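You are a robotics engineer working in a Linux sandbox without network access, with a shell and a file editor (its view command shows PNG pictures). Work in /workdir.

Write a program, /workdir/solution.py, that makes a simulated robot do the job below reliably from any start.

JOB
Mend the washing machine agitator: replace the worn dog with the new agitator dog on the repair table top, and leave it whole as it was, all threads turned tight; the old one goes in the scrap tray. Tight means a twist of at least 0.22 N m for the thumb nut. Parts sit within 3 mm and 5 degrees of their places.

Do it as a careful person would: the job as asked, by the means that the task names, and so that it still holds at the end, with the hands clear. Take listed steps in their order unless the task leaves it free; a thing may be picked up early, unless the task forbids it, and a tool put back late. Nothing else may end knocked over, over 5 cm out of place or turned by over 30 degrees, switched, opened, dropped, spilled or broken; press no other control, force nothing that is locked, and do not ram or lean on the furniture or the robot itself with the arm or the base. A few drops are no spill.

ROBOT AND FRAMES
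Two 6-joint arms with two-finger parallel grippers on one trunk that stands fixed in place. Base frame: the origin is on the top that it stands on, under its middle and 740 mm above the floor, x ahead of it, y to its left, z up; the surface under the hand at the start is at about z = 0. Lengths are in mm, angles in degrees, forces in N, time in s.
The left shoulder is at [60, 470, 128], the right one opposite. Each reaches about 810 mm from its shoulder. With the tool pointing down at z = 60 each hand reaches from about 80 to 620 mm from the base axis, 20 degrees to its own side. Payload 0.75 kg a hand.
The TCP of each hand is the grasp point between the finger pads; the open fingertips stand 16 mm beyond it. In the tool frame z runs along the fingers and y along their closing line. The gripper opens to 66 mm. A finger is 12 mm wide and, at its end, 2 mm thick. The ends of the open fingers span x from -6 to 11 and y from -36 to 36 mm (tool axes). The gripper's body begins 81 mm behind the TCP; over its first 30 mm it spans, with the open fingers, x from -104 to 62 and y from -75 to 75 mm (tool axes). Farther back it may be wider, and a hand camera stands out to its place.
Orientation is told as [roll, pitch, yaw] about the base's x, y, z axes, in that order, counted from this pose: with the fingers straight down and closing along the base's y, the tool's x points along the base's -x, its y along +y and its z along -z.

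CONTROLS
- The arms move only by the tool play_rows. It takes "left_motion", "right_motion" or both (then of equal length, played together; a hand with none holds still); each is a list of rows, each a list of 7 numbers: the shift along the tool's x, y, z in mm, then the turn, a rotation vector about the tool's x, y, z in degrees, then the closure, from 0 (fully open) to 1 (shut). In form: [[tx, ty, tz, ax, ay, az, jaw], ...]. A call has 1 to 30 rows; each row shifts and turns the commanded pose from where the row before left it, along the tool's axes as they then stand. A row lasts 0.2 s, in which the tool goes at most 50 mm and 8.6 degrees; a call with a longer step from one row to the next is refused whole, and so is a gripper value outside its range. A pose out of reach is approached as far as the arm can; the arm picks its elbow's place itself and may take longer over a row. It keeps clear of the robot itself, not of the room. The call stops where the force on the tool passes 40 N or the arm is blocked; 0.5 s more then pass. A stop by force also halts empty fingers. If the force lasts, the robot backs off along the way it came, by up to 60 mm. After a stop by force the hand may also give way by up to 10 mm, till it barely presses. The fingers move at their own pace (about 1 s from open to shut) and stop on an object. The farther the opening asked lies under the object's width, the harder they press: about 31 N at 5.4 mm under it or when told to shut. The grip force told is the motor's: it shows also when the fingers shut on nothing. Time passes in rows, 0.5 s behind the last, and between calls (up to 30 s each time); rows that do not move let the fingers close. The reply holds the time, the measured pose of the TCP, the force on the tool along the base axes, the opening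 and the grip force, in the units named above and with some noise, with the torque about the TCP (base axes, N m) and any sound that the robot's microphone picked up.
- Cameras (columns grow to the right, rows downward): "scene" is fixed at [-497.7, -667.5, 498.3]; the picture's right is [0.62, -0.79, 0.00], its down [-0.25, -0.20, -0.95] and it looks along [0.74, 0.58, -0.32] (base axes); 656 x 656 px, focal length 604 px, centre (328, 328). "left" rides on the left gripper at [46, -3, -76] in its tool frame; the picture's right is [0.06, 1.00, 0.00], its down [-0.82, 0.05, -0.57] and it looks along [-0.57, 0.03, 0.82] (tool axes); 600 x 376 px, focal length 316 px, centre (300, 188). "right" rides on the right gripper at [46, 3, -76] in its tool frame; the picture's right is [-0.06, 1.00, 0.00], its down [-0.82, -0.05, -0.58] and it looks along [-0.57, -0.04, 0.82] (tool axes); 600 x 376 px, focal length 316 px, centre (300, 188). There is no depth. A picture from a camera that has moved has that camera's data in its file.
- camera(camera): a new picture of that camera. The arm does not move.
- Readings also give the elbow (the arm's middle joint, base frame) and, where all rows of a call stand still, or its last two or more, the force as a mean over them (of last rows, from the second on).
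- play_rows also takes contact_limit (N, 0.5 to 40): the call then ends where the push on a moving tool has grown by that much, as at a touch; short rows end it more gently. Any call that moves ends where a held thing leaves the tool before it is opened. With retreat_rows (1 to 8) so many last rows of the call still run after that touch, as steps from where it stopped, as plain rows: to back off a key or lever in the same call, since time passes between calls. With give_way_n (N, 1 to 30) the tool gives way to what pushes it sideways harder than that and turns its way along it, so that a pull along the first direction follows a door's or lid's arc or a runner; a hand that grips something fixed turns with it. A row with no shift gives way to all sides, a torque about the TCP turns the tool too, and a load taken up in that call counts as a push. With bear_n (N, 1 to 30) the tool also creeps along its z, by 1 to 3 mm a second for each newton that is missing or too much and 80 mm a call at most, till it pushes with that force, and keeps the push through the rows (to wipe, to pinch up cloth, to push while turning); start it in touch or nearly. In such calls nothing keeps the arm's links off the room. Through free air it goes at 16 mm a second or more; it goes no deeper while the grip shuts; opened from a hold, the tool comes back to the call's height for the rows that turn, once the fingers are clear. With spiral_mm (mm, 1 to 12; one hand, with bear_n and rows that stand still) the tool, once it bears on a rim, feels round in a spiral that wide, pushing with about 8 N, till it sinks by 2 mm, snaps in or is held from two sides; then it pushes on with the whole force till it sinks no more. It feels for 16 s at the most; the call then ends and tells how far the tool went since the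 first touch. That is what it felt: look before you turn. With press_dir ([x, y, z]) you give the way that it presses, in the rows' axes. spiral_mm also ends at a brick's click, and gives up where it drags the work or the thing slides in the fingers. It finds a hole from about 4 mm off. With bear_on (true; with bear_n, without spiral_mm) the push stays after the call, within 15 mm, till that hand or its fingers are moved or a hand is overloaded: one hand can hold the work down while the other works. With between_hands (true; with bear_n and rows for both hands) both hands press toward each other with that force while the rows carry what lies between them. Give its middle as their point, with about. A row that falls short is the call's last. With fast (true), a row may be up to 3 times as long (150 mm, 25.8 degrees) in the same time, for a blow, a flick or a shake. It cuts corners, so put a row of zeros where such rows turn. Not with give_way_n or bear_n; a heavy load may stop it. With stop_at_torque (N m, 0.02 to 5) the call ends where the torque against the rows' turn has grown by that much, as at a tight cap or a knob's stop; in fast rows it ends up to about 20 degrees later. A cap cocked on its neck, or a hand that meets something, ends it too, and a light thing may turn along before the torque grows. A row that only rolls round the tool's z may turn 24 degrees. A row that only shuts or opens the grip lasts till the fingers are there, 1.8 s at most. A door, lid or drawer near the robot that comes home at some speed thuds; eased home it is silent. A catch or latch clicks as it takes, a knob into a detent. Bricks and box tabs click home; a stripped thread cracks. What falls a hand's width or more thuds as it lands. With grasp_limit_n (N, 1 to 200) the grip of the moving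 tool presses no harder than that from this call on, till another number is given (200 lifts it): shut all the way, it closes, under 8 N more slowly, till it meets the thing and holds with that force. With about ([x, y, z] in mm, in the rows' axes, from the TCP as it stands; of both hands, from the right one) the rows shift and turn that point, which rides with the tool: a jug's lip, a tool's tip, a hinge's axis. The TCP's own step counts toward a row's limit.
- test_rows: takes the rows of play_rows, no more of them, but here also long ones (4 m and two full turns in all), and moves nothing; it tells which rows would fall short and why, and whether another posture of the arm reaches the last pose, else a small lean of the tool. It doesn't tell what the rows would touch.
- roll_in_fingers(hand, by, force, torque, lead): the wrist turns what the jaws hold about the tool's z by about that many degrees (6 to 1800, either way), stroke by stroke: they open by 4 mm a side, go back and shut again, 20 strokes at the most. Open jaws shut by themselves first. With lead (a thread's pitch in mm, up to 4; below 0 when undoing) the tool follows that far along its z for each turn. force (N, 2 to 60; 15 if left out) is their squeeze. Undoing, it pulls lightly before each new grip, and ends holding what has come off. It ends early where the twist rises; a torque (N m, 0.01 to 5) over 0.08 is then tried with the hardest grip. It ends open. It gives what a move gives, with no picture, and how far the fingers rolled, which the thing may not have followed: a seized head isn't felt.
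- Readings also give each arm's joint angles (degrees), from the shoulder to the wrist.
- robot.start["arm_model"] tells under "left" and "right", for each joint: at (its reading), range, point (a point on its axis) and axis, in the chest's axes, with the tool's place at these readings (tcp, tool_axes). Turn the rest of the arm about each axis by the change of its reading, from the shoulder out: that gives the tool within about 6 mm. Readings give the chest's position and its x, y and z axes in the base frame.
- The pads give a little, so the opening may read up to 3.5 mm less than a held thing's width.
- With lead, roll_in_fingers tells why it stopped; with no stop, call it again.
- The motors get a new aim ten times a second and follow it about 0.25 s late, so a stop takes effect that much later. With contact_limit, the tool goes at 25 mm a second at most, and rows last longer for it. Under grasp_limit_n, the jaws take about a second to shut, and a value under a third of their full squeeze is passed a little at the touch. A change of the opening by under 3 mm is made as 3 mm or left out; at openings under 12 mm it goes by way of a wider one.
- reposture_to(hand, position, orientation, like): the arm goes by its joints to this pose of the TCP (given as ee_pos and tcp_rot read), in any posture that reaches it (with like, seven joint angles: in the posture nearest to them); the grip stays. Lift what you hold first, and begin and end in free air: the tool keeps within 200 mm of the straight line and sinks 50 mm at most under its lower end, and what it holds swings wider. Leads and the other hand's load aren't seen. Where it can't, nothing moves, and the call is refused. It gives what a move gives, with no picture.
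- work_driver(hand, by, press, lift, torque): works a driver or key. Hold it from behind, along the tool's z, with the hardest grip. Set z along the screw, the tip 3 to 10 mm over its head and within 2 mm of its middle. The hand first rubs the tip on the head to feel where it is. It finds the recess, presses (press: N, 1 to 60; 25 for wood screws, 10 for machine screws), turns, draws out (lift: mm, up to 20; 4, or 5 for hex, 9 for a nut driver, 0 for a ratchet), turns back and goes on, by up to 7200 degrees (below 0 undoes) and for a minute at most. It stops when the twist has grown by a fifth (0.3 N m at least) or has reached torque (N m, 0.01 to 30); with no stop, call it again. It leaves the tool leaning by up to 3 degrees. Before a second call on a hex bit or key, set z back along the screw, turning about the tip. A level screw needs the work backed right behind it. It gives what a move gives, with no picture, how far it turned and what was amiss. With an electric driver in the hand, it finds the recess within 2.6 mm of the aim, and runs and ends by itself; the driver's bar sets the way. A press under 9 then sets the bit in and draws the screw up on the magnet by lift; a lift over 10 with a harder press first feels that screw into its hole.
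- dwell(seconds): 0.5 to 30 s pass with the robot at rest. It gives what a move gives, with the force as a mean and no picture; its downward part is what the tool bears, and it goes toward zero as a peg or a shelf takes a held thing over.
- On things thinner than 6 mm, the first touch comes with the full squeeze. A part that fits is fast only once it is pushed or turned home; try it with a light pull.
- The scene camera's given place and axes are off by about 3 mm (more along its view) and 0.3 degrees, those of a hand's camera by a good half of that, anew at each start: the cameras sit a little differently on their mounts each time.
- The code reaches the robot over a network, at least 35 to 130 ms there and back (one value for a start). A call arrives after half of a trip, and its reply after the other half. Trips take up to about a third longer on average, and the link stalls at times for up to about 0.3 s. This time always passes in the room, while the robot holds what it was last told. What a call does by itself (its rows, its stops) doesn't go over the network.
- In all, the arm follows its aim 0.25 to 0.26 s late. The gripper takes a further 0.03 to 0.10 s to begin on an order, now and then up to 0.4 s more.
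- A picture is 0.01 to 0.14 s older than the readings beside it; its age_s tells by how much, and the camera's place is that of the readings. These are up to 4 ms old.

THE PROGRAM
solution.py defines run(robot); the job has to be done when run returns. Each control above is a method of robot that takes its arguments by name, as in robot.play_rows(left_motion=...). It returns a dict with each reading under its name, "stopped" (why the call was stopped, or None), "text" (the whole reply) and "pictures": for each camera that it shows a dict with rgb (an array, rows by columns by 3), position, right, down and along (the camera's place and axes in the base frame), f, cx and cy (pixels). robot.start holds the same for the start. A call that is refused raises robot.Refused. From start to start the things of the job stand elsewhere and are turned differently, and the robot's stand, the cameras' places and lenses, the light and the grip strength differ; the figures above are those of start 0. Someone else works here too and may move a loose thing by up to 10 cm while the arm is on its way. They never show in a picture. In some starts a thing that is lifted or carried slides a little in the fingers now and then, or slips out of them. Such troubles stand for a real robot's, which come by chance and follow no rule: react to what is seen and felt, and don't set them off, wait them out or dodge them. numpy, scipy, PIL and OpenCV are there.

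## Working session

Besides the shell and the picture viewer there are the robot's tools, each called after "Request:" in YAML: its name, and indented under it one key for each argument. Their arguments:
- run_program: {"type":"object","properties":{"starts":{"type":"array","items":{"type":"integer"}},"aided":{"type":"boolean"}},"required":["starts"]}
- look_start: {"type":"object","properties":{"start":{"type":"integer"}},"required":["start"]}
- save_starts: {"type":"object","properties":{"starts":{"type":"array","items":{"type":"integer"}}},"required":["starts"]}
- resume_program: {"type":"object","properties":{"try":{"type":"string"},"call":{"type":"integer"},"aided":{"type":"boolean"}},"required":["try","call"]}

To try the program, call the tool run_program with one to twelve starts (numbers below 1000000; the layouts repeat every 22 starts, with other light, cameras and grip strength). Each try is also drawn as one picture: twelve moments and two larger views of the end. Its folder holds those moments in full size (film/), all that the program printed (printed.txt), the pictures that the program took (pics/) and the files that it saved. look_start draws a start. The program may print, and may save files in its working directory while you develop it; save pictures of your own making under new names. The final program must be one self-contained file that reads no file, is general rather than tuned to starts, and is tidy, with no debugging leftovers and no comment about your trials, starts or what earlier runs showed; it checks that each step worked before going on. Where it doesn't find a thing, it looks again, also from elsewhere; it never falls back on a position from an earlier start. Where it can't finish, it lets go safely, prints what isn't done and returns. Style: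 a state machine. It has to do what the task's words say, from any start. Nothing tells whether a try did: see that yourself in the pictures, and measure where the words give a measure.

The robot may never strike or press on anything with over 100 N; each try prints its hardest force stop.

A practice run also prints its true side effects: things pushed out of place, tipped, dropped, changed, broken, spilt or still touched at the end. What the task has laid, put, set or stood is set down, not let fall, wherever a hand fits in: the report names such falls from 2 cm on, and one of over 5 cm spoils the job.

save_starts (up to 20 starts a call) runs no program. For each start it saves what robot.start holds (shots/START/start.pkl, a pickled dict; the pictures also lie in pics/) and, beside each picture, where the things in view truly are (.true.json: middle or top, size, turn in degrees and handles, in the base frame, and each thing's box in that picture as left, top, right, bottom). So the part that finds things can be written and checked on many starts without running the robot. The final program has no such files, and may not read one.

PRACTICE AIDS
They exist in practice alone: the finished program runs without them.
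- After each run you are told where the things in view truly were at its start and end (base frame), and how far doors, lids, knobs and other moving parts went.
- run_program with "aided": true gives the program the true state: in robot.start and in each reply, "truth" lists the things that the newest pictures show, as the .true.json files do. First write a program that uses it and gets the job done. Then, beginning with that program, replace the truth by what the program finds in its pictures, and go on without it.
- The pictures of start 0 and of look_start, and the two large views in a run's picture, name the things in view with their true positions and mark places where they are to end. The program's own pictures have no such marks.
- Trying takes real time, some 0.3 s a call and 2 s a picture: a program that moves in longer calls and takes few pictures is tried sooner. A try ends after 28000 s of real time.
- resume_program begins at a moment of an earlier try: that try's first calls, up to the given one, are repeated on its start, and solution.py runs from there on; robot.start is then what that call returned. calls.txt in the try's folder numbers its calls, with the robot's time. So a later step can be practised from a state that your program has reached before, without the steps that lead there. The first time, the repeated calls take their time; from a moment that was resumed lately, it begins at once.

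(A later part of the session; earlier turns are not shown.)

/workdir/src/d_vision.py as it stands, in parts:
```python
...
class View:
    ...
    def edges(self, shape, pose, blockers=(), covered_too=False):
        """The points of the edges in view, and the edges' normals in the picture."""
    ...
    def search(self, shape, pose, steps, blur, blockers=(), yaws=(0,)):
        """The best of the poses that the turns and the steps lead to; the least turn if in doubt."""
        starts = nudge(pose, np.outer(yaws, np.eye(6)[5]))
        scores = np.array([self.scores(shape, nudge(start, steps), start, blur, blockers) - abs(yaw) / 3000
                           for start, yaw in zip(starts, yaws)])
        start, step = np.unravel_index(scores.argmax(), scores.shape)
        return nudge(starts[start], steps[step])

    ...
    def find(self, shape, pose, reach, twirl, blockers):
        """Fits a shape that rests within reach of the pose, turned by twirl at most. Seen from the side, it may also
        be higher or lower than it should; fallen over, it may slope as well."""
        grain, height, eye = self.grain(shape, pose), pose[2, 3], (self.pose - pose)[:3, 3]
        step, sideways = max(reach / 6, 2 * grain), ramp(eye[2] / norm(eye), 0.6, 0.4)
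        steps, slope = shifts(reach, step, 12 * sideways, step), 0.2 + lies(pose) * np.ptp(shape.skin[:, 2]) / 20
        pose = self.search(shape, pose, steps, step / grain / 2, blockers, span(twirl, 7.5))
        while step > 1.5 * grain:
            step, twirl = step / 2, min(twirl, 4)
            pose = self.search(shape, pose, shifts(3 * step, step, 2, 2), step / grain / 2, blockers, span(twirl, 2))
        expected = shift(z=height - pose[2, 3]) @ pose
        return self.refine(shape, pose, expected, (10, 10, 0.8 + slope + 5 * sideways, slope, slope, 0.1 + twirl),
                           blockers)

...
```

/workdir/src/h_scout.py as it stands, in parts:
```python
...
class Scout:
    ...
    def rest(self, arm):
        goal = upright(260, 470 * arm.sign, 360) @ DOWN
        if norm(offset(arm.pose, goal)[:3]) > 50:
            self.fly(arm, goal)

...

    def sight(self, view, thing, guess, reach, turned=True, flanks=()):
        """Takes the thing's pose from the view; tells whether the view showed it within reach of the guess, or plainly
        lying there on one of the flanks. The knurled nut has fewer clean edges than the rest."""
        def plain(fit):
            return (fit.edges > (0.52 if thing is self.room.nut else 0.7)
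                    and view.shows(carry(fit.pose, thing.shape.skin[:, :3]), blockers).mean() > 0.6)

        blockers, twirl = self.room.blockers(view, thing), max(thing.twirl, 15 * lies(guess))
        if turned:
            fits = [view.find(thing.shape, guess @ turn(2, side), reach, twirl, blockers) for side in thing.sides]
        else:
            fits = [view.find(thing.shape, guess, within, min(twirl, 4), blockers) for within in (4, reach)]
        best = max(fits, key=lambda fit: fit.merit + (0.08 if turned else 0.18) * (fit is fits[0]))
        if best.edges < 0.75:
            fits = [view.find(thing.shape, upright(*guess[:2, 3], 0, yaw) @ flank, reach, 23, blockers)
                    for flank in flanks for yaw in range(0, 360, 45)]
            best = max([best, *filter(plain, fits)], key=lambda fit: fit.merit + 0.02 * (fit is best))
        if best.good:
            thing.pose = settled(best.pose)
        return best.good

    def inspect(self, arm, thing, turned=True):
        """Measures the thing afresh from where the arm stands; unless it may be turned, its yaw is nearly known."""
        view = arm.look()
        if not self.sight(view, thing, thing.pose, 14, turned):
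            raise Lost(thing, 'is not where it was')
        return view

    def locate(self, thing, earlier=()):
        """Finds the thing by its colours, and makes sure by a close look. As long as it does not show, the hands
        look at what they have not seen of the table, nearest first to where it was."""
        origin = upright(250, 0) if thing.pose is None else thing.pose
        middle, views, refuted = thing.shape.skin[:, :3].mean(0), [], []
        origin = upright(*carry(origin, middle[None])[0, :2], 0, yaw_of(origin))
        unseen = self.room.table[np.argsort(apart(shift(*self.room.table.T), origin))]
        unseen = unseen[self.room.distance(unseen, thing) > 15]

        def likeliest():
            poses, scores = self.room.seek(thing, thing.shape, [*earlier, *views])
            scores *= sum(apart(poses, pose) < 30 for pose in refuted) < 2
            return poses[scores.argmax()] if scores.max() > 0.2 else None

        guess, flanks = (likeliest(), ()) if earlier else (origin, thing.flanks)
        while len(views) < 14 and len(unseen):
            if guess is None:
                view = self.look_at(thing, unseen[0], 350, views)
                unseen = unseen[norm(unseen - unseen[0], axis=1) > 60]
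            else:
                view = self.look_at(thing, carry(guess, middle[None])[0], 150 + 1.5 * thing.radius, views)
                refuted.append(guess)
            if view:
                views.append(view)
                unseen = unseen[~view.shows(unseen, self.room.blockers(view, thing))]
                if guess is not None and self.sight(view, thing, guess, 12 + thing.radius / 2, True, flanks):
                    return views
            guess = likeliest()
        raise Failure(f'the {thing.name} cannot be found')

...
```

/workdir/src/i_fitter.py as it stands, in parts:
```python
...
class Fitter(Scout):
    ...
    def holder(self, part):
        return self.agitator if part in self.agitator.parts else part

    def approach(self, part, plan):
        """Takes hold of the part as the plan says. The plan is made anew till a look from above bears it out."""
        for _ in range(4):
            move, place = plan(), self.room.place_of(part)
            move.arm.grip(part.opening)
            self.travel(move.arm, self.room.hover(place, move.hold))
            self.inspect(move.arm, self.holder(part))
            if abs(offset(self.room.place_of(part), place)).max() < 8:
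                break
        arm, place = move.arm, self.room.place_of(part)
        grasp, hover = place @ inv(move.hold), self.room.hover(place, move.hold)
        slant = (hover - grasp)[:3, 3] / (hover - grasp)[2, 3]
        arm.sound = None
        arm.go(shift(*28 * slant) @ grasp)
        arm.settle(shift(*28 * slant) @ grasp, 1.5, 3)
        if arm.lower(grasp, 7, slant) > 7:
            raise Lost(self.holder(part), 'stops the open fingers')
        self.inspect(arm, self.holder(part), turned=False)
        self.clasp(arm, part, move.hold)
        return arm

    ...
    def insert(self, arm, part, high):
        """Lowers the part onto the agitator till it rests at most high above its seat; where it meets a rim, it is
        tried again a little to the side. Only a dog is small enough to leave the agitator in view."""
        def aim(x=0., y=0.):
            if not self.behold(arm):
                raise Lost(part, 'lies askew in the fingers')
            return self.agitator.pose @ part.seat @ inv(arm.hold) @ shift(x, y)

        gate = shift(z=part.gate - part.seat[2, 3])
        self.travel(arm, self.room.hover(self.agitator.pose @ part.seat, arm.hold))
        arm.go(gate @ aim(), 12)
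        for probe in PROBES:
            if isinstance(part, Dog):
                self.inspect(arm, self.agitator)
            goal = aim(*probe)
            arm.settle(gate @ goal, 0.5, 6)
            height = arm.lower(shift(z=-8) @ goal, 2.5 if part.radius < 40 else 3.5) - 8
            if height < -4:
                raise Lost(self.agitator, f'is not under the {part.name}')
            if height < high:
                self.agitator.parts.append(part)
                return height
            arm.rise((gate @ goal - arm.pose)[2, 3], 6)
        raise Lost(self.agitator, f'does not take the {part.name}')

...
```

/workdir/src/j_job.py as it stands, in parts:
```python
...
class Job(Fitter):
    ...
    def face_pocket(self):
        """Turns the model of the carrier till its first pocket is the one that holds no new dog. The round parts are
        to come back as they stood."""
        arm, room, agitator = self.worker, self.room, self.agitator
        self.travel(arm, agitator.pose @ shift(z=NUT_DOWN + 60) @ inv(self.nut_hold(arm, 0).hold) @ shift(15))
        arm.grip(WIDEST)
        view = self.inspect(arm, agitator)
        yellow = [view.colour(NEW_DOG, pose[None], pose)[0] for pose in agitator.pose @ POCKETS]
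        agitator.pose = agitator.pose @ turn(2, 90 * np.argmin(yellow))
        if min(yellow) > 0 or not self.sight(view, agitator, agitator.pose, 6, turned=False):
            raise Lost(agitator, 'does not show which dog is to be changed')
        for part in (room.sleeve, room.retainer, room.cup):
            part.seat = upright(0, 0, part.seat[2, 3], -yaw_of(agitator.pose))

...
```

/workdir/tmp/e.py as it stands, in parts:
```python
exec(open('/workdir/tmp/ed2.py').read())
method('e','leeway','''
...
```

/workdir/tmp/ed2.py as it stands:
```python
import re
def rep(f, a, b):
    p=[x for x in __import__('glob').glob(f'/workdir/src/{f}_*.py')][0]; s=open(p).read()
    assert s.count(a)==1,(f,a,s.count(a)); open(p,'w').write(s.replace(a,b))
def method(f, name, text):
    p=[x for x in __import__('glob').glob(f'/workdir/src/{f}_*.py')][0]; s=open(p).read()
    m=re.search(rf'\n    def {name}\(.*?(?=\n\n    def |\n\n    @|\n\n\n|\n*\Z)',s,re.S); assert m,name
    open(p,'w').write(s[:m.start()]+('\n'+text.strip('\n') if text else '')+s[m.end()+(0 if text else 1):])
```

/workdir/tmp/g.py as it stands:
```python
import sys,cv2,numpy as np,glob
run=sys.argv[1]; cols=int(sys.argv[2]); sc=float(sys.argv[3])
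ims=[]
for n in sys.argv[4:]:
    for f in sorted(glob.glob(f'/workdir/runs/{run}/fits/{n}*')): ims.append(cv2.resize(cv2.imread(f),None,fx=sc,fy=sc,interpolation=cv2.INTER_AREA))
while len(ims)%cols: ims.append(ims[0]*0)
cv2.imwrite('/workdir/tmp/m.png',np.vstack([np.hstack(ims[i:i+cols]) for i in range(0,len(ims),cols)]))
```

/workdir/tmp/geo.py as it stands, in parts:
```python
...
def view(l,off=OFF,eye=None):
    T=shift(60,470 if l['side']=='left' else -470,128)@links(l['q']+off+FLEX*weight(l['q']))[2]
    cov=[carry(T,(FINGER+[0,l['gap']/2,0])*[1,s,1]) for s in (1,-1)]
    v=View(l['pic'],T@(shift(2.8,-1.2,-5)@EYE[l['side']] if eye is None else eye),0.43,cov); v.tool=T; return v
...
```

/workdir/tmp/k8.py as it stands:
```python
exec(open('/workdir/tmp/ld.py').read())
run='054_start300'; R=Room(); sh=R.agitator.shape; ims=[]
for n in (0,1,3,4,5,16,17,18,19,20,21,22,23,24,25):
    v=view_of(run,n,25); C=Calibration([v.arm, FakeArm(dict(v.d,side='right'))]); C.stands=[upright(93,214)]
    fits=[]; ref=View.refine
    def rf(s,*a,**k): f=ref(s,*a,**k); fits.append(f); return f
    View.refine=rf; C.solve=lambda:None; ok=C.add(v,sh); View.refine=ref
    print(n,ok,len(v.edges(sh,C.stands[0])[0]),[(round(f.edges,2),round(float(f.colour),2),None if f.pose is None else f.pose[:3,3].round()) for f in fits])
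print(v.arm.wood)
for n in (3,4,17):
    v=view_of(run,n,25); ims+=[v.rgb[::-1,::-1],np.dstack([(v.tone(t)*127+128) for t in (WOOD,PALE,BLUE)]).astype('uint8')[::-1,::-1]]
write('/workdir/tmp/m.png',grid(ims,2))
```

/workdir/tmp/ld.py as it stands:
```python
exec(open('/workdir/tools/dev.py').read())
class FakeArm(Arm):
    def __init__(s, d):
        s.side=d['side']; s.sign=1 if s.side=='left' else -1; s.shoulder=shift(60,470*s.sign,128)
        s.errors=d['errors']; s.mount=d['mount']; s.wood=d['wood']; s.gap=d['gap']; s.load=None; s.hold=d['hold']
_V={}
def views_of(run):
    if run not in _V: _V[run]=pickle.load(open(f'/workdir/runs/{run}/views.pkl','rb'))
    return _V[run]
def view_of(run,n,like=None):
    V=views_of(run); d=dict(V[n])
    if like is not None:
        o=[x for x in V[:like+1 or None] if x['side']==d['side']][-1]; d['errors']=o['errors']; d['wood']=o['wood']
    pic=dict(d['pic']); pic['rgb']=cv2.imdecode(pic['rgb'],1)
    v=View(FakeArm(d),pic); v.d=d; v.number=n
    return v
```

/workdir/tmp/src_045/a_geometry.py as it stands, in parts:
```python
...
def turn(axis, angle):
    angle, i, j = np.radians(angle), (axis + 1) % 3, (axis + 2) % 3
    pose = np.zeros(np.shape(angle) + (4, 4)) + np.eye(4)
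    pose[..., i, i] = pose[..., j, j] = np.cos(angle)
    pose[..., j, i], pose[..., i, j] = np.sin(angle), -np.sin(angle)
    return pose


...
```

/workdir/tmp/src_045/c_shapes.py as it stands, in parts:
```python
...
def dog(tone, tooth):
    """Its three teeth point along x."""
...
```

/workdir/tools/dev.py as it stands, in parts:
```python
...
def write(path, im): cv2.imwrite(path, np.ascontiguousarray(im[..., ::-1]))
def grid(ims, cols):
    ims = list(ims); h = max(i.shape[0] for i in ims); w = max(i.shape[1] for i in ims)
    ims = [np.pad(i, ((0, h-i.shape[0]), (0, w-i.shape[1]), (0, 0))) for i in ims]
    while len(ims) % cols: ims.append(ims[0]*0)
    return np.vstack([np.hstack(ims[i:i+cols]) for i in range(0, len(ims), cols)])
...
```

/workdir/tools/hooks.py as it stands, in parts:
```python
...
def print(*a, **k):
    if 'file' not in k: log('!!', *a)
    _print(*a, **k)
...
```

Request:
resume_program:
  try: "054_start304"
  call: 404
  aided: true

```text
start 304: the program ran to its end; ended at 812 s after 133 calls; force stops 0; side effects: none; picture: runs/062_start304/film.png
truly, at the start (base frame, mm): agitator base middle [211.0, -142.0, 105.0], turned -57.0 degrees; thrust ring middle [211.0, -142.0, 57.0], turned -57.0 degrees; agitator dog middle [19.0, -205.0, 11.0], turned 105.0 degrees; auger sleeve middle [211.0, -142.0, 108.0], turned -57.0 degrees; retainer plate middle [211.0, -142.0, 166.0], turned -57.0 degrees; softener cup middle [211.0, -142.0, 198.0], turned -57.0 degrees; scrap top [299.0, 141.0, 4.0], turned -84.0 degrees; leaflet middle [525.0, -411.0, 133.0], turned -87.0 degrees; washer parts box middle [530.0, 420.0, 40.0], turned -78.0 degrees
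truly, at the end (base frame, mm): agitator base middle [225.0, -198.0, 105.0], turned -56.0 degrees; thrust ring middle [224.0, -198.0, 58.0], turned -55.0 degrees; dog carrier middle [225.0, -199.0, 113.0], turned -55.0 degrees; agitator dog middle [241.0, -221.0, 123.0], turned -55.0 degrees; agitator dog middle [248.0, -183.0, 123.0], turned 35.0 degrees; agitator dog middle [209.0, -176.0, 123.0], turned 125.0 degrees; agitator dog middle [203.0, -214.0, 123.0], turned -147.0 degrees; auger sleeve middle [297.0, -425.0, 48.0], turned -114.0 degrees; retainer plate middle [250.0, -597.0, 10.0], turned -175.0 degrees; thumb nut middle [376.0, -598.0, 9.0], turned 179.0 degrees; softener cup middle [437.0, -94.0, 37.0], turned -57.0 degrees; worn dog middle [297.0, 142.0, 15.0], turned -144.0 degrees; scrap top [299.0, 141.0, 4.0], turned -84.0 degrees; leaflet middle [525.0, -411.0, 133.0], turned -87.0 degrees; washer parts box middle [530.0, 420.0, 40.0], turned -78.0 degrees; scrap tray middle [299.0, 141.0, 11.0], turned -84.0 degrees
```

```bash
cd /workdir && sed -E 's/ t[0-9]+ r[0-9]+\]/]/; s/ +/ /g; s/,0\.0\)/)/g' runs/062_start304/out.txt | grep -v "fly\|settle" | cut -c1-170 | sed -n 8,70p
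```

```text
[410] grip 32.0 -> 31.9 (198.8,-209.7,244.9|33.3)
[413] sight new dog (11.9,-189.6,0.5|106.4) 14.0 1.0 -> True (11.6,-190.3,0.7|104.2) T(19,-205,0|105,0) #2 e0.69 c0.42 all[0.69, 0.34, 0.47, 0.36]
[419] lower (16.5,-194.7,27.8|138.2,47.0) 7.0 -> 1.1 at (16.0,-197.1,28.9|138.3,46.8) F 2.6
[420] sight new dog (11.6,-190.3,0.7|104.2) 14.0 0.0 -> True (11.1,-188.5,1.4|102.6) T(19,-205,0|105,0) #3 e0.49 c0.85 all[0.55, 0.49]
[426] grip 0.0 -> 22.1 (15.2,-192.8,28.8|136.1,46.9)
[426] lift right
[428] pull 25.0 -> True F -3.0 (14.8,-192.3,34.9|136.1,46.9)
[431] behold new dog change [-0.44 -0.77 -1.87 -0.53 -3.66 -1.6 ] hold [15.6 -0.77 21.14] (12.0,-190.1,37.8|103.4,3.5) T(18,-205,35|105,0) #4 e0.80 c0.53 all[0.8]
[431] set_down right (265.0,0.0,0.0|120.0)
[434] behold new dog change [-0.08 0.18 1.04 -0.44 2.37 0.45] hold [15.52 -0.59 22.18] (264.9,-1.7,32.9|120.2,1.4) T(267,-8,31|122,2) #5 e0.78 c0.55 all[0.78]
[442] lower (269.2,-2.8,11.6|152.5,45.7) 3.0 -> 17.0 at (269.1,-1.7,28.6|152.2,46.6) F 9.2
[442] release right
[444] grip 32.0 -> 31.9 (269.0,-1.7,28.6|152.1,46.6)
[446] sight new dog (264.7,1.5,2.1|119.7) 14.0 1.0 -> True (265.4,-0.9,1.4|121.3) T(267,-6,0|121,0) #6 e0.84 c0.33 all[0.84, 0.46, 0.57, 0.46]
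[446] approach new dog 
[447] grip 32.0 -> 31.9 (267.8,-2.3,63.0|152.5,47.0)
[451] sight new dog (265.4,-0.9,1.4|121.3) 14.0 1.0 -> True (268.0,-2.7,1.1|120.8) T(267,-6,0|121,0) #7 e0.81 c0.93 all[0.81, 0.42, 0.61, 0.39]
[457] lower (268.0,-2.7,28.1|-59.2) 7.0 -> -0.3 at (266.6,-4.3,27.9|-59.1,0.3) F 0.1
[458] sight new dog (268.0,-2.7,1.1|120.8) 14.0 0.0 -> True (268.3,-2.8,1.0|120.4) T(267,-6,0|121,0) #8 e0.81 c0.92 all[0.81, 0.81]
[460] grip 0.0 -> 17.1 (267.6,-3.2,27.1|-59.1,0.2)
[460] lift right
[461] pull 25.0 -> True F -2.1 (267.2,-3.1,32.7|-59.1,0.4)
[464] behold new dog change [-0.57 -0.91 0.4 -0.52 -1.12 0.09] hold [-0.49 -0.91 26.46] (265.3,-6.6,34.9|121.1,1.5) T(265,-8,34|122,1) #9 e0.71 c0.47 all[0.71]
[464] insert right new dog 2.7
[467] behold new dog change [ 0.84 0. -0.57 -0.01 1.35 0. ] hold [ 0.36 -0.91 25.89] (197.5,-207.4,223.1|-147.1,1.5) T(200,-210,222|-146,2) #10 e0.71 c0.48 all[0.71]
[469] sight agitator (220.8,-195.4,1.1|-147.1) 14.0 1.0 -> True (221.4,-194.4,0.8|-149.5) T(225,-198,0|-56,0) #11 e0.64 c0.30 all[0.64]
[470] behold new dog change [ 0.39 -0.05 -1. 0.17 0.43 0.25] hold [ 0.74 -0.96 24.88] (195.5,-210.6,126.8|-147.1,0.3) T(198,-215,125|-145,1) #12 e0.77 c0.52 all[0.77]
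[475] lower (197.6,-207.0,129.7|30.9,0.7) 2.5 -> 14.9 at (197.9,-206.6,144.6|30.8,1.1) F 14.5
[477] sight agitator (221.4,-194.4,0.8|-149.5) 14.0 1.0 -> True (221.2,-194.3,0.7|-149.7) T(225,-198,0|-56,0) #13 e0.61 c0.34 all[0.61]
[478] behold new dog change [-0.22 0.02 0.57 -0.24 0.63 -0.12] hold [ 0.53 -0.94 25.46] (198.1,-208.1,119.7|-149.3,0.6) T(200,-213,119|-148,0) #14 e0.76 c0.50 all[0.76]
[486] lower (195.8,-207.8,130.2|30.5,1.4) 2.5 -> 14.4 at (195.6,-207.4,144.6|30.6,1.6) F 13.0
[488] sight agitator (221.2,-194.3,0.7|-149.7) 14.0 1.0 -> True (221.1,-194.4,0.8|-149.5) T(225,-198,0|-56,0) #15 e0.57 c0.31 all[0.57]
[489] behold new dog change [ 0.1 0.03 -0.12 -0.01 0.08 -0.37] hold [ 0.63 -0.91 25.34] (196.5,-207.7,121.7|-149.3,0.5) T(198,-213,120|-148,1) #16 e0.75 c0.52 all[0.75]
[495] lower (198.1,-206.5,130.2|30.4,1.5) 2.5 -> 14.3 at (197.7,-205.3,144.5|30.3,1.9) F 14.0
[497] sight agitator (221.1,-194.4,0.8|-149.5) 14.0 1.0 -> True (221.3,-194.0,0.6|-151.7) T(225,-198,0|-56,0) #17 e0.56 c0.31 all[0.56]
[498] behold new dog change [ 0.04 -0.08 -0. 0.11 0.03 0.26] hold [ 0.67 -0.99 25.34] (198.0,-206.0,120.9|-149.7,0.7) T(200,-210,120|-148,1) #18 e0.70 c0.53 all[0.7]
[503] lower (196.1,-204.8,129.9|28.4,1.5) 2.5 -> 14.7 at (196.4,-204.1,144.6|28.5,1.8) F 13.5
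[505] sight agitator (221.3,-194.0,0.6|-151.7) 14.0 1.0 -> True (221.5,-194.1,0.8|-148.1) T(225,-198,0|-56,0) #19 e0.59 c0.36 all[0.59]
[506] behold new dog change [ 0.01 0.07 0.02 -0.1 0.18 -0.14] hold [ 0.68 -0.92 25.36] (197.3,-204.6,122.0|-151.5,0.4) T(199,-210,120|-150,1) #20 e0.73 c0.52 all[0.73]
[511] lower (198.3,-208.7,130.1|31.9,1.7) 2.5 -> 14.5 at (197.4,-208.5,144.6|32.0,1.9) F 14.2
[513] sight agitator (221.5,-194.1,0.8|-148.1) 14.0 1.0 -> True (221.5,-194.2,0.8|-148.9) T(225,-198,0|-56,0) #21 e0.58 c0.31 all[0.58]
[514] behold new dog change [ 0.01 -0.01 -0.36 0.17 -0.83 0.18] hold [ 0.68 -0.92 25. ] (197.6,-210.3,122.0|-148.3,1.0) T(199,-215,120|-147,1) #22 e0.78 c0.50 all[0.78]
[521] lower (196.0,-206.8,129.7|31.2,0.9) 2.5 -> 14.7 at (195.9,-206.4,144.4|31.1,1.3) F 13.6
[523] sight agitator (221.5,-194.2,0.8|-148.9) 14.0 1.0 -> True (221.6,-194.2,0.9|-148.7) T(225,-198,0|-56,0) #23 e0.57 c0.27 all[0.57]
[524] behold new dog change [-0. 0. 0.07 -0.05 0.13 0.03] hold [ 0.68 -0.92 25.07] (195.5,-208.8,120.9|-149.2,0.4) T(197,-213,119|-148,0) #24 e0.77 c0.51 all[0.77]
[533] lower (199.7,-207.7,130.0|31.5,1.0) 2.5 -> 8.4 at (200.2,-208.2,138.4|31.5,1.3) F 12.8
[533] release right
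[535] grip 32.0 -> 32.1 (199.9,-207.9,138.6|31.5,1.3)
[537] sight agitator (221.6,-194.2,0.9|-148.7) 14.0 1.0 -> True (220.9,-195.4,1.0|-146.6) T(225,-198,0|-56,0) #25 e0.63 c0.55 all[0.63]
[537] gauge new dog -> 0.0 seat 112.0 T(203,-214,112|-147,0) #25 e0.87 c0.98 all[0.87]
[537] STATE SLEEVE_ON cpu 15 mem 186
[537] end cpu 15 mem 186
```

```bash
cd /workdir && python3 - <<'E'
import glob,re
for f in sorted(glob.glob('runs/0[3-6]*/out.txt')):
    t=open(f).read()
    r=[]
    for m in re.finditer(r'insert \w+ (new dog|sleeve|retainer|nut|cup).*?\n(.*?)(?=release|!!|\Z)',t,re.S):
        r.append(f"{m.group(1)[:3]}{len(re.findall('lower',m.group(2)))}")
    if r and any(int(x[3:])>1 for x in r): print(f.split('/')[1],*r)
print(len(glob.glob('runs/0[3-6]*/out.txt')))
E
python3 tmp/g.py 062_start304 2 0.6 011 012 013 025
```

```text
033_start4 new7 sle1 ret1 nut1 cup1
034_start2 new4 sle1 ret1 nut1 cup1
034_start3 new1 sle1 ret1 nut1 nut2 nut2 nut1 nut1
036_start12 new1 sle1 ret1 nut2 cup1
036_start15 new1 sle1 ret2 nut1 cup1
036_start16 new3
036_start4 new11 new11 new11 new11
036_start9 new2 sle1 ret1 nut1 cup1
037_start104 new4 sle1 ret1 nut1 cup1
037_start109 new2 sle1 ret1 nut1 cup1
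045_start114 new3 sle1 ret1 nut1 cup1
045_start119 new5 sle1 ret1 nut2 cup1
045_start120 new3 sle1 ret1 nut1 cup1
054_start301 new5 sle1 ret1 nut1 cup1
054_start302 new2 sle1 ret1 nut1 cup1
062_start304 new7
117
```

View /workdir/tmp/m.png

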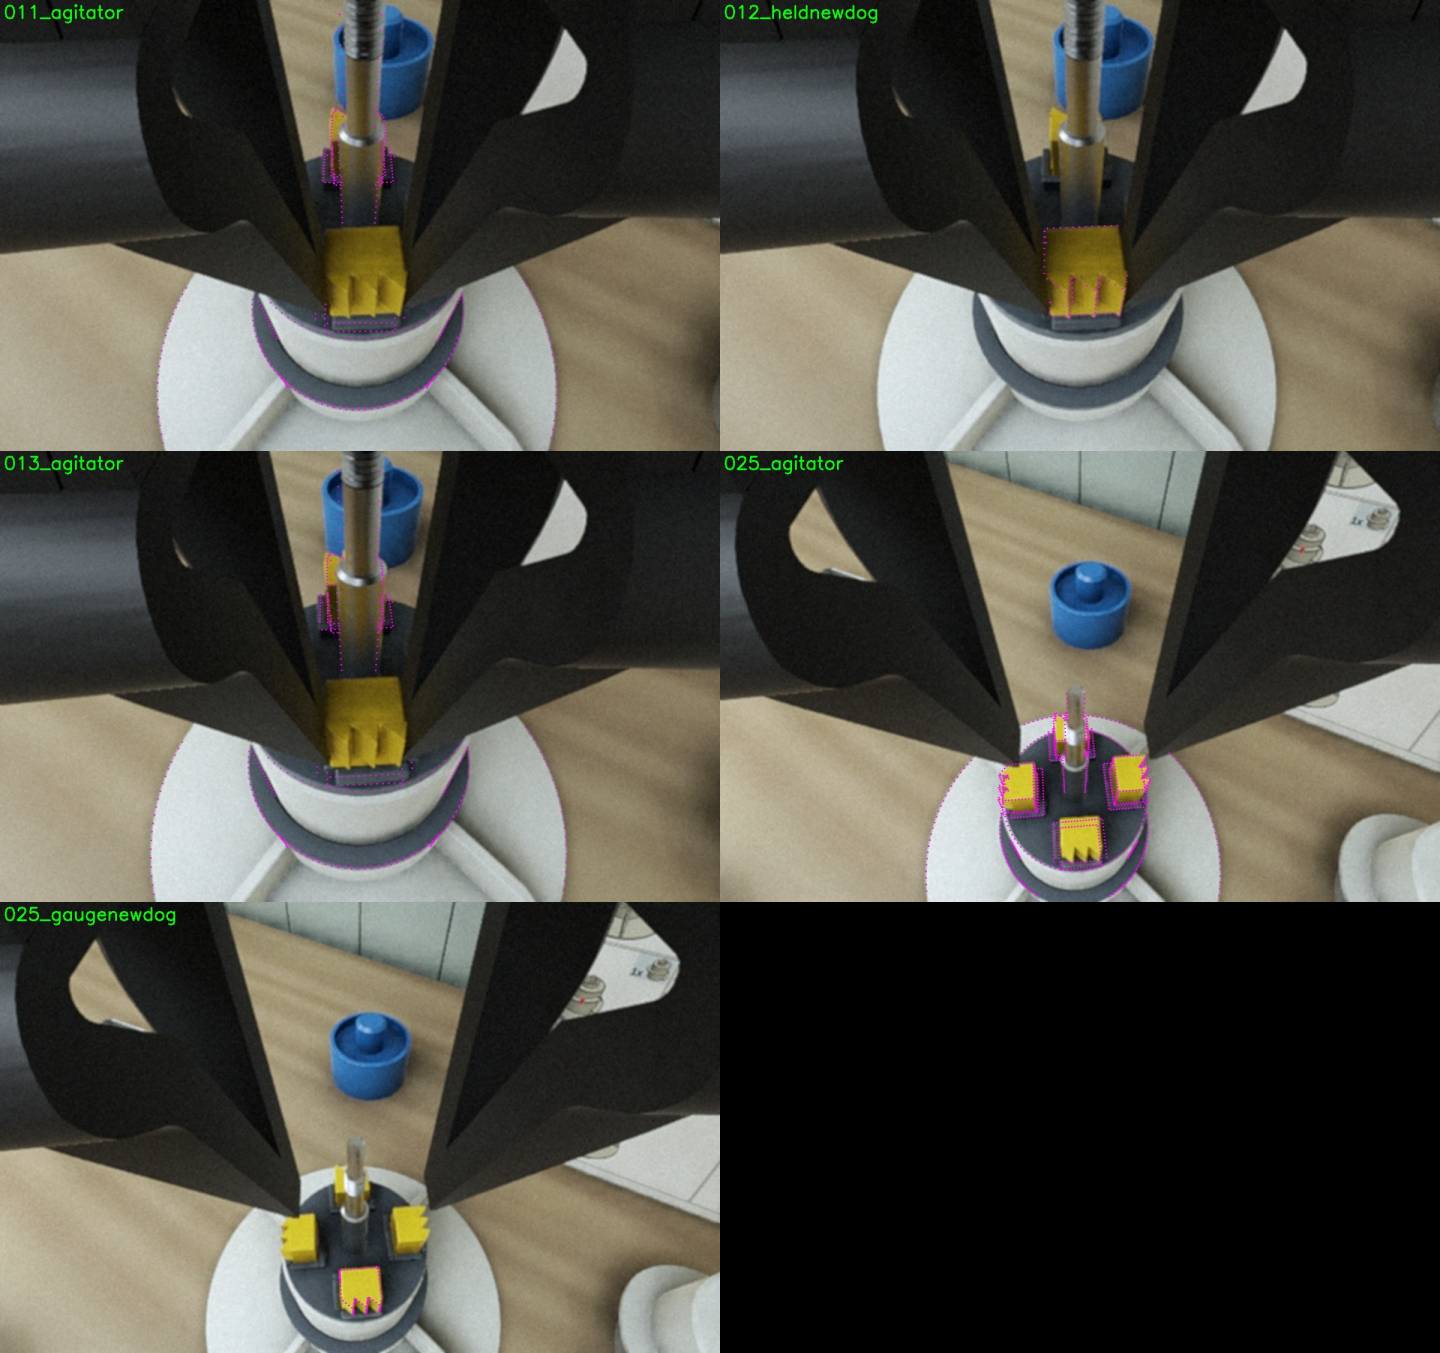

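```bash
cd /workdir && python3 - <<'E'
import glob,re,numpy as np
rows=[]
for f in sorted(glob.glob('runs/0[3-6]*/out.txt')):
    if f<'runs/037': continue
    t=open(f).read()
    m=re.search(r'insert \w+ new dog.*?\n(.*?)(?=release|!!|\Z)',t,re.S)
    if not m: continue
    S=lambda s:[(np.array([float(x) for x in g[:4]]),float(g[4])) for g in re.findall(r'sight  agitator .*?-> True \((\S+?),(\S+?),(\S+?)\|(\S+?),.*? e(\S+)',s)]
    b=S(t[:m.start()]); d=S(m.group(1)); a=S(t[m.end():])
    if not(b and d and a): continue
    b,a=b[-1][0],a[0][0]; d0=d[0][0]
    c,s=np.cos(np.radians(b[3])),np.sin(np.radians(b[3])); R=np.array([[c,s],[-s,c]])
    h=re.findall(r'behold new dog.*?hold \[ *(\S+) +(\S+) +(\S+?) *\]',m.group(1))[-1]
    gl=re.findall(r'lower \((\S+?),(\S+?),\S+?\|(\S+?),(\S+?)\).*? at \((\S+?),(\S+?),',m.group(1))
    g=np.array(gl,float)
    print(f.split('/')[1],len(gl),'dur-bef',(R@(d0-b)[:2]).round(1),round(d0[3]-b[3],1),'aft-bef',(R@(a-b)[:2]).round(1),round(a[3]-b[3],1),'lean',g[0,3],'final-first',(R@(g[-1,4:6]-g[0,:2])).round(1),'miss0',(R@(g[0,4:6]-g[0,:2])).round(1),'e',d[0][1],h[1])
E
```

```text
037_start100 1 dur-bef [0.1 0. ] 0.2 aft-bef [0.1 0.3] 0.4 lean 1.1 final-first [ 0.1 -0.8] miss0 [ 0.1 -0.8] e 0.67 0.01
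037_start101 1 dur-bef [ 0.2 -0.5] -0.1 aft-bef [0. 0.] -0.1 lean 0.4 final-first [ 0.2 -0.3] miss0 [ 0.2 -0.3] e 0.69 -0.13
037_start102 1 dur-bef [0.1 0.4] 0.3 aft-bef [ 0.  -0.2] 0.3 lean 0.9 final-first [-0.4  0.4] miss0 [-0.4  0.4] e 0.72 0.08
037_start103 1 dur-bef [-0.3  0.2] -0.3 aft-bef [ 0.1 -0.3] 0.3 lean 1.0 final-first [0.  0.2] miss0 [0.  0.2] e 0.73 0.94
037_start104 4 dur-bef [-0.4 -0.6] 2.3 aft-bef [-0.5 -0.5] 0.4 lean 1.8 final-first [-0.3 -1.2] miss0 [0.4 1.5] e 0.69 0.45
037_start106 1 dur-bef [-1.2 -0.7] 0.9 aft-bef [-0.8  0.6] 0.8 lean 2.1 final-first [-0.1  0.3] miss0 [-0.1  0.3] e 0.66 -0.59
037_start107 1 dur-bef [-0.4  0.8] -0.2 aft-bef [-0.2  0.2] 0.9 lean 3.5 final-first [0.1 0.2] miss0 [0.1 0.2] e 0.67 -0.12
037_start108 1 dur-bef [-0.2  0.7] -0.1 aft-bef [-0.   0.1] 0.0 lean 1.2 final-first [-0.3  0.2] miss0 [-0.3  0.2] e 0.7 -0.52
037_start109 2 dur-bef [-0.3  0. ] -1.0 aft-bef [-0.1 -0.4] -1.4 lean 1.4 final-first [ 1.2 -1.1] miss0 [-1.  -0.6] e 0.65 -0.86
037_start110 1 dur-bef [ 0.5 -0.3] 0.0 aft-bef [-0.   0.1] -0.3 lean 0.4 final-first [-0.1 -0. ] miss0 [-0.1 -0. ] e 0.71 0.4
037_start111 1 dur-bef [-2.2 -0.9] -359.0 aft-bef [ 0.4 -0.1] 0.4 lean 0.9 final-first [-0.2 -0.6] miss0 [-0.2 -0.6] e 0.62 0.28
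045_start103 1 dur-bef [-0.1  0. ] -0.5 aft-bef [-0.2 -0.2] -1.1 lean 0.7 final-first [-0.3 -0.8] miss0 [-0.3 -0.8] e 0.73 0.85
045_start105 1 dur-bef [-0.7  0.1] -0.2 aft-bef [ 0.  -0.1] 0.2 lean 0.3 final-first [0.4 0.1] miss0 [0.4 0.1] e 0.72 -0.02
045_start112 1 dur-bef [ 0. -1.] 0.3 aft-bef [0.1 0. ] 0.1 lean 1.6 final-first [-0.1 -0.3] miss0 [-0.1 -0.3] e 0.67 -0.46
045_start113 1 dur-bef [0.1 1.1] -0.2 aft-bef [0.1 0. ] 4.9 lean 0.8 final-first [-0.5 -1.2] miss0 [-0.5 -1.2] e 0.76 0.18
045_start114 3 dur-bef [-0.4  0.1] -1.1 aft-bef [0.2 0.1] 0.3 lean 2.2 final-first [-1.3  0.2] miss0 [ 0.5 -0.7] e 0.67 1.11
045_start115 1 dur-bef [ 0.7 -0.4] -0.8 aft-bef [ 0.2 -0.1] -0.1 lean 1.5 final-first [ 0.2 -0.2] miss0 [ 0.2 -0.2] e 0.65 0.99
045_start116 1 dur-bef [ 1.1 -0.1] -0.3 aft-bef [ 0.2 -0.2] 0.3 lean 2.3 final-first [0.8 1.1] miss0 [0.8 1.1] e 0.79 -0.68
045_start117 1 dur-bef [-0.1  0.3] -1.8 aft-bef [-0.1 -0.1] -0.1 lean 1.3 final-first [ 0.1 -0.1] miss0 [ 0.1 -0.1] e 0.67 0.18
045_start118 1 dur-bef [0.6 1.1] 0.3 aft-bef [-0.2  0.1] 0.8 lean 0.9 final-first [0.1 1.3] miss0 [0.1 1.3] e 0.71 0.03
045_start119 5 dur-bef [ 0.7 -0.5] -1.2 aft-bef [0.1 0.3] 0.4 lean 0.5 final-first [0.2 1.8] miss0 [-1.1 -1. ] e 0.58 0.54
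045_start120 3 dur-bef [0.2 0.2] 0.8 aft-bef [-0.2  0. ] 0.9 lean 2.9 final-first [-0.7  1.1] miss0 [0.  1.7] e 0.71 -0.17
045_start121 1 dur-bef [-0.2  0. ] 0.0 aft-bef [0.2 0.1] -0.7 lean 0.4 final-first [ 0.9 -0.6] miss0 [ 0.9 -0.6] e 0.68 -0.56
054_start301 5 dur-bef [-0.   0.3] -1.5 aft-bef [0.3 0. ] -0.7 lean 1.4 final-first [-0.1 -0. ] miss0 [-0.6 -0.7] e 0.7 -0.67
054_start302 2 dur-bef [-0.2  0.2] 1.1 aft-bef [0.3 0.1] 0.8 lean 2.3 final-first [1.5 1.5] miss0 [0.1 0.8] e 0.67 -0.05
054_start303 1 dur-bef [-0.6  0.2] 0.0 aft-bef [ 0.3 -0.2] 0.2 lean 1.9 final-first [ 0.1 -0.1] miss0 [ 0.1 -0.1] e 0.71 -0.66
054_start305 1 dur-bef [-0.5  0.8] 0.0 aft-bef [-0.1 -0. ] 0.1 lean 1.4 final-first [-0.7 -1. ] miss0 [-0.7 -1. ] e 0.61 0.07
054_start306 1 dur-bef [-0.2  0.8] 0.2 aft-bef [0.2 0.1] 0.4 lean 0.8 final-first [ 0.3 -0.3] miss0 [ 0.3 -0.3] e 0.69 0.22
054_start307 1 dur-bef [-0.1  0. ] 0.0 aft-bef [ 0.1 -0.4] -0.2 lean 0.9 final-first [-0.1 -1. ] miss0 [-0.1 -1. ] e 0.7 -0.17
054_start308 1 dur-bef [ 0.6 -0.2] -0.2 aft-bef [ 0.  -0.5] -0.7 lean 1.0 final-first [-0.2 -0.9] miss0 [-0.2 -0.9] e 0.73 -0.54
054_start310 1 dur-bef [ 0.4 -1. ] 0.1 aft-bef [-0.2 -0.4] 0.8 lean 1.5 final-first [-0.1  0.3] miss0 [-0.1  0.3] e 0.67 -0.59
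054_start311 1 dur-bef [-0.2  1.2] 0.0 aft-bef [ 0.  -0.1] -3.6 lean 0.4 final-first [-0.3  1.3] miss0 [-0.3  1.3] e 0.62 -0.09
062_start304 7 dur-bef [-1.  -0.5] -2.4 aft-bef [-0.1  0.1] 0.5 lean 0.7 final-first [-1.5  2.4] miss0 [-0.5 -0.2] e 0.64 -0.92
```

```bash
cd /workdir && cat > tmp/e1.py <<'E'
exec(open('/workdir/tmp/ed2.py').read())
rep('h', "def sight(self, view, thing, guess, reach, turned=True, flanks=()):", "def sight(self, view, thing, guess, reach, turned=180, flanks=()):")
rep('h', '''        """Takes the thing's pose from the view; tells whether the view showed it within reach of the guess, or plainly
        lying there on one of the flanks. The knurled nut has fewer clean edges than the rest."""''',
'''        """Takes the thing's pose from the view; tells whether the view showed it within reach of the guess and turned
        so far at most, or plainly lying there on one of the flanks. The knurled nut has few clean edges."""''')
rep('h', '''        if turned:
            fits = [view.find(thing.shape, guess @ turn(2, side), reach, twirl, blockers) for side in thing.sides]
        else:
            fits = [view.find(thing.shape, guess, within, min(twirl, 4), blockers) for within in (4, reach)]
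        best = max(fits, key=lambda fit: fit.merit + (0.08 if turned else 0.18) * (fit is fits[0]))
''','''        if turned > 45:
            fits = [view.find(thing.shape, guess @ turn(2, side), reach, twirl, blockers) for side in thing.sides]
        else:
            fits = [view.find(thing.shape, guess, within, min(twirl, turned), blockers) for within in (4, reach)]
        best = max(fits, key=lambda fit: fit.merit + (0.08 if turned > 45 else 0.18) * (fit is fits[0]))
''')
rep('h', '''    def inspect(self, arm, thing, turned=True):
        """Measures the thing afresh from where the arm stands; unless it may be turned, its yaw is nearly known."""''',
'''    def inspect(self, arm, thing, turned=180):
        """Measures the thing afresh from where the arm stands."""''')
rep('h', "12 + thing.radius / 2, True, flanks)", "12 + thing.radius / 2, flanks=flanks)")
rep('i', "self.inspect(arm, self.holder(part), turned=False)", "self.inspect(arm, self.holder(part), turned=4)")
rep('i', '''        tried again a little to the side. Only a dog is small enough to leave the agitator in view."""''',
 '''        tried again a little to the side. Only a dog leaves the agitator in view, though not how it is turned."""''')
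rep('i', '''            if isinstance(part, Dog):
                self.inspect(arm, self.agitator)
''','''            if isinstance(part, Dog):
                self.inspect(arm, self.agitator, turned=0)
''')
rep('j', "agitator.pose, 6, turned=False)", "agitator.pose, 6, turned=4)")
E
python3 tmp/e1.py && grep -n "turned" src/*.py | grep -v '"""' | cut -c1-140; python3 tmp/k8.py 2>&1 | tail -18
```

```text
src/g_room.py:11:    stand on the table. It is sought at each of the yaws, or as it was turned, then fitted by each of its sides,
src/h_scout.py:78:    def sight(self, view, thing, guess, reach, turned=180, flanks=()):
src/h_scout.py:86:        if turned > 45:
src/h_scout.py:89:            fits = [view.find(thing.shape, guess, within, min(twirl, turned), blockers) for within in (4, reach)]
src/h_scout.py:90:        best = max(fits, key=lambda fit: fit.merit + (0.08 if turned > 45 else 0.18) * (fit is fits[0]))
src/h_scout.py:99:    def inspect(self, arm, thing, turned=180):
src/h_scout.py:102:        if not self.sight(view, thing, thing.pose, 14, turned):
src/i_fitter.py:32:        self.inspect(arm, self.holder(part), turned=4)
src/i_fitter.py:143:                self.inspect(arm, self.agitator, turned=0)
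src/j_job.py:154:        if min(yellow) > 0 or not self.sight(view, agitator, agitator.pose, 6, turned=4):
0 False 371 [(np.float64(0.56), -0.11, array([ -9., 237., -35.])), (np.float64(0.61), -0.24, array([ 91., 214.,  -5.]))]
1 False 153 []
3 False 352 [(np.float64(0.57), -0.03, array([ 94., 207., -41.])), (np.float64(0.59), -0.09, array([ 93., 215.,   1.]))]
4 False 795 [(np.float64(0.55), -0.09, array([ 90., 207., -19.])), (np.float64(0.7), -0.26, array([ 93., 212.,  -1.]))]
5 False 655 [(np.float64(0.49), -0.1, array([ 82., 212., -25.])), (np.float64(0.63), -0.29, array([ 91., 210.,  -1.]))]
16 True 550 [(np.float64(0.78), 0.14, array([ 94., 214.,   1.])), (np.float64(0.78), 0.14, array([ 94., 214.,   1.]))]
17 True 616 [(np.float64(0.58), 0.3, array([ 83., 200., -14.])), (np.float64(0.75), -0.02, array([ 91., 214.,   0.]))]
18 False 502 [(np.float64(0.5), 0.11, array([ 70., 212., -12.])), (np.float64(0.6), -0.21, array([ 93., 213.,  -0.]))]
19 True 324 [(np.float64(0.56), 0.48, array([ 81., 221., -25.])), (np.float64(0.94), 0.28, array([ 93., 214.,  -1.]))]
20 True 559 [(np.float64(0.81), 0.0, array([ 90., 216.,   1.])), (np.float64(0.81), 0.0, array([ 90., 216.,   1.]))]
21 True 559 [(np.float64(0.48), 0.37, array([ 94., 193., -11.])), (np.float64(0.78), 0.09, array([ 91., 214.,   1.]))]
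22 False 632 [(np.float64(0.6), 0.04, array([ 61., 220.,  -2.])), (np.float64(0.67), -0.31, array([ 91., 213.,  -1.]))]
23 True 550 [(np.float64(0.78), 0.14, array([ 94., 214.,   1.])), (np.float64(0.78), 0.14, array([ 94., 214.,   1.]))]
24 True 337 [(np.float64(0.94), 0.41, array([ 94., 215.,  -0.])), (np.float64(0.94), 0.41, array([ 94., 215.,  -0.]))]
25 False 520 [(np.float64(0.52), -0.09, array([ 73., 218.,  -7.])), (np.float64(0.53), -0.12, array([ 85., 216.,  -3.]))]
[0.13 0.   5.56]
```

```bash
cd /workdir && cat > tmp/e1.py <<'E'
exec(open('/workdir/tmp/ed2.py').read())
rep('d', "slope, slope, 0.1 + twirl),", "slope, slope, 0.02 + twirl),")
E
python3 tmp/e1.py; awk 'length>120' src/*.py; cat > tmp/k9.py <<'E'
exec(open('/workdir/tmp/ld.py').read())
run='054_start300'; V=views_of(run)
print([(i,d['side']) for i,d in enumerate(V)][:30]); print({d['side']:d['wood'] for d in V[:14]})
ims=[view_of(run,n,25).rgb[::-1,::-1] for n in (0,2,3,4,5,17,19,8,9)]
write('/workdir/tmp/m.png',grid(ims,3))
for n in (0,2,3,4,5,17,19,8,9):
    r=view_of(run,n,25).rgb; print(n,[round((r[...,c]>=250).mean(),2) for c in range(3)], r.max())
E
python3 tmp/k9.py
```

```text
[(0, 'left'), (1, 'left'), (2, 'left'), (3, 'left'), (4, 'left'), (5, 'left'), (6, 'right'), (7, 'right'), (8, 'right'), (9, 'right'), (10, 'right'), (11, 'right'), (12, 'right'), (13, 'right'), (14, 'right'), (15, 'right'), (16, 'left'), (17, 'left'), (18, 'left'), (19, 'left'), (20, 'left'), (21, 'left'), (22, 'left'), (23, 'left'), (24, 'left'), (25, 'left'), (26, 'left'), (27, 'left'), (28, 'left'), (29, 'left')]
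{'left': None, 'right': array([0.45, 0.16, 4.96], dtype=float32)}
0 [np.float64(0.47), np.float64(0.39), np.float64(0.26)] 255
2 [np.float64(0.59), np.float64(0.56), np.float64(0.21)] 255
3 [np.float64(0.56), np.float64(0.54), np.float64(0.23)] 255
4 [np.float64(0.5), np.float64(0.46), np.float64(0.19)] 255
5 [np.float64(0.57), np.float64(0.57), np.float64(0.39)] 255
17 [np.float64(0.54), np.float64(0.54), np.float64(0.34)] 255
19 [np.float64(0.52), np.float64(0.53), np.float64(0.34)] 255
8 [np.float64(0.0), np.float64(0.0), np.float64(0.0)] 222
9 [np.float64(0.0), np.float64(0.0), np.float64(0.0)] 250
```

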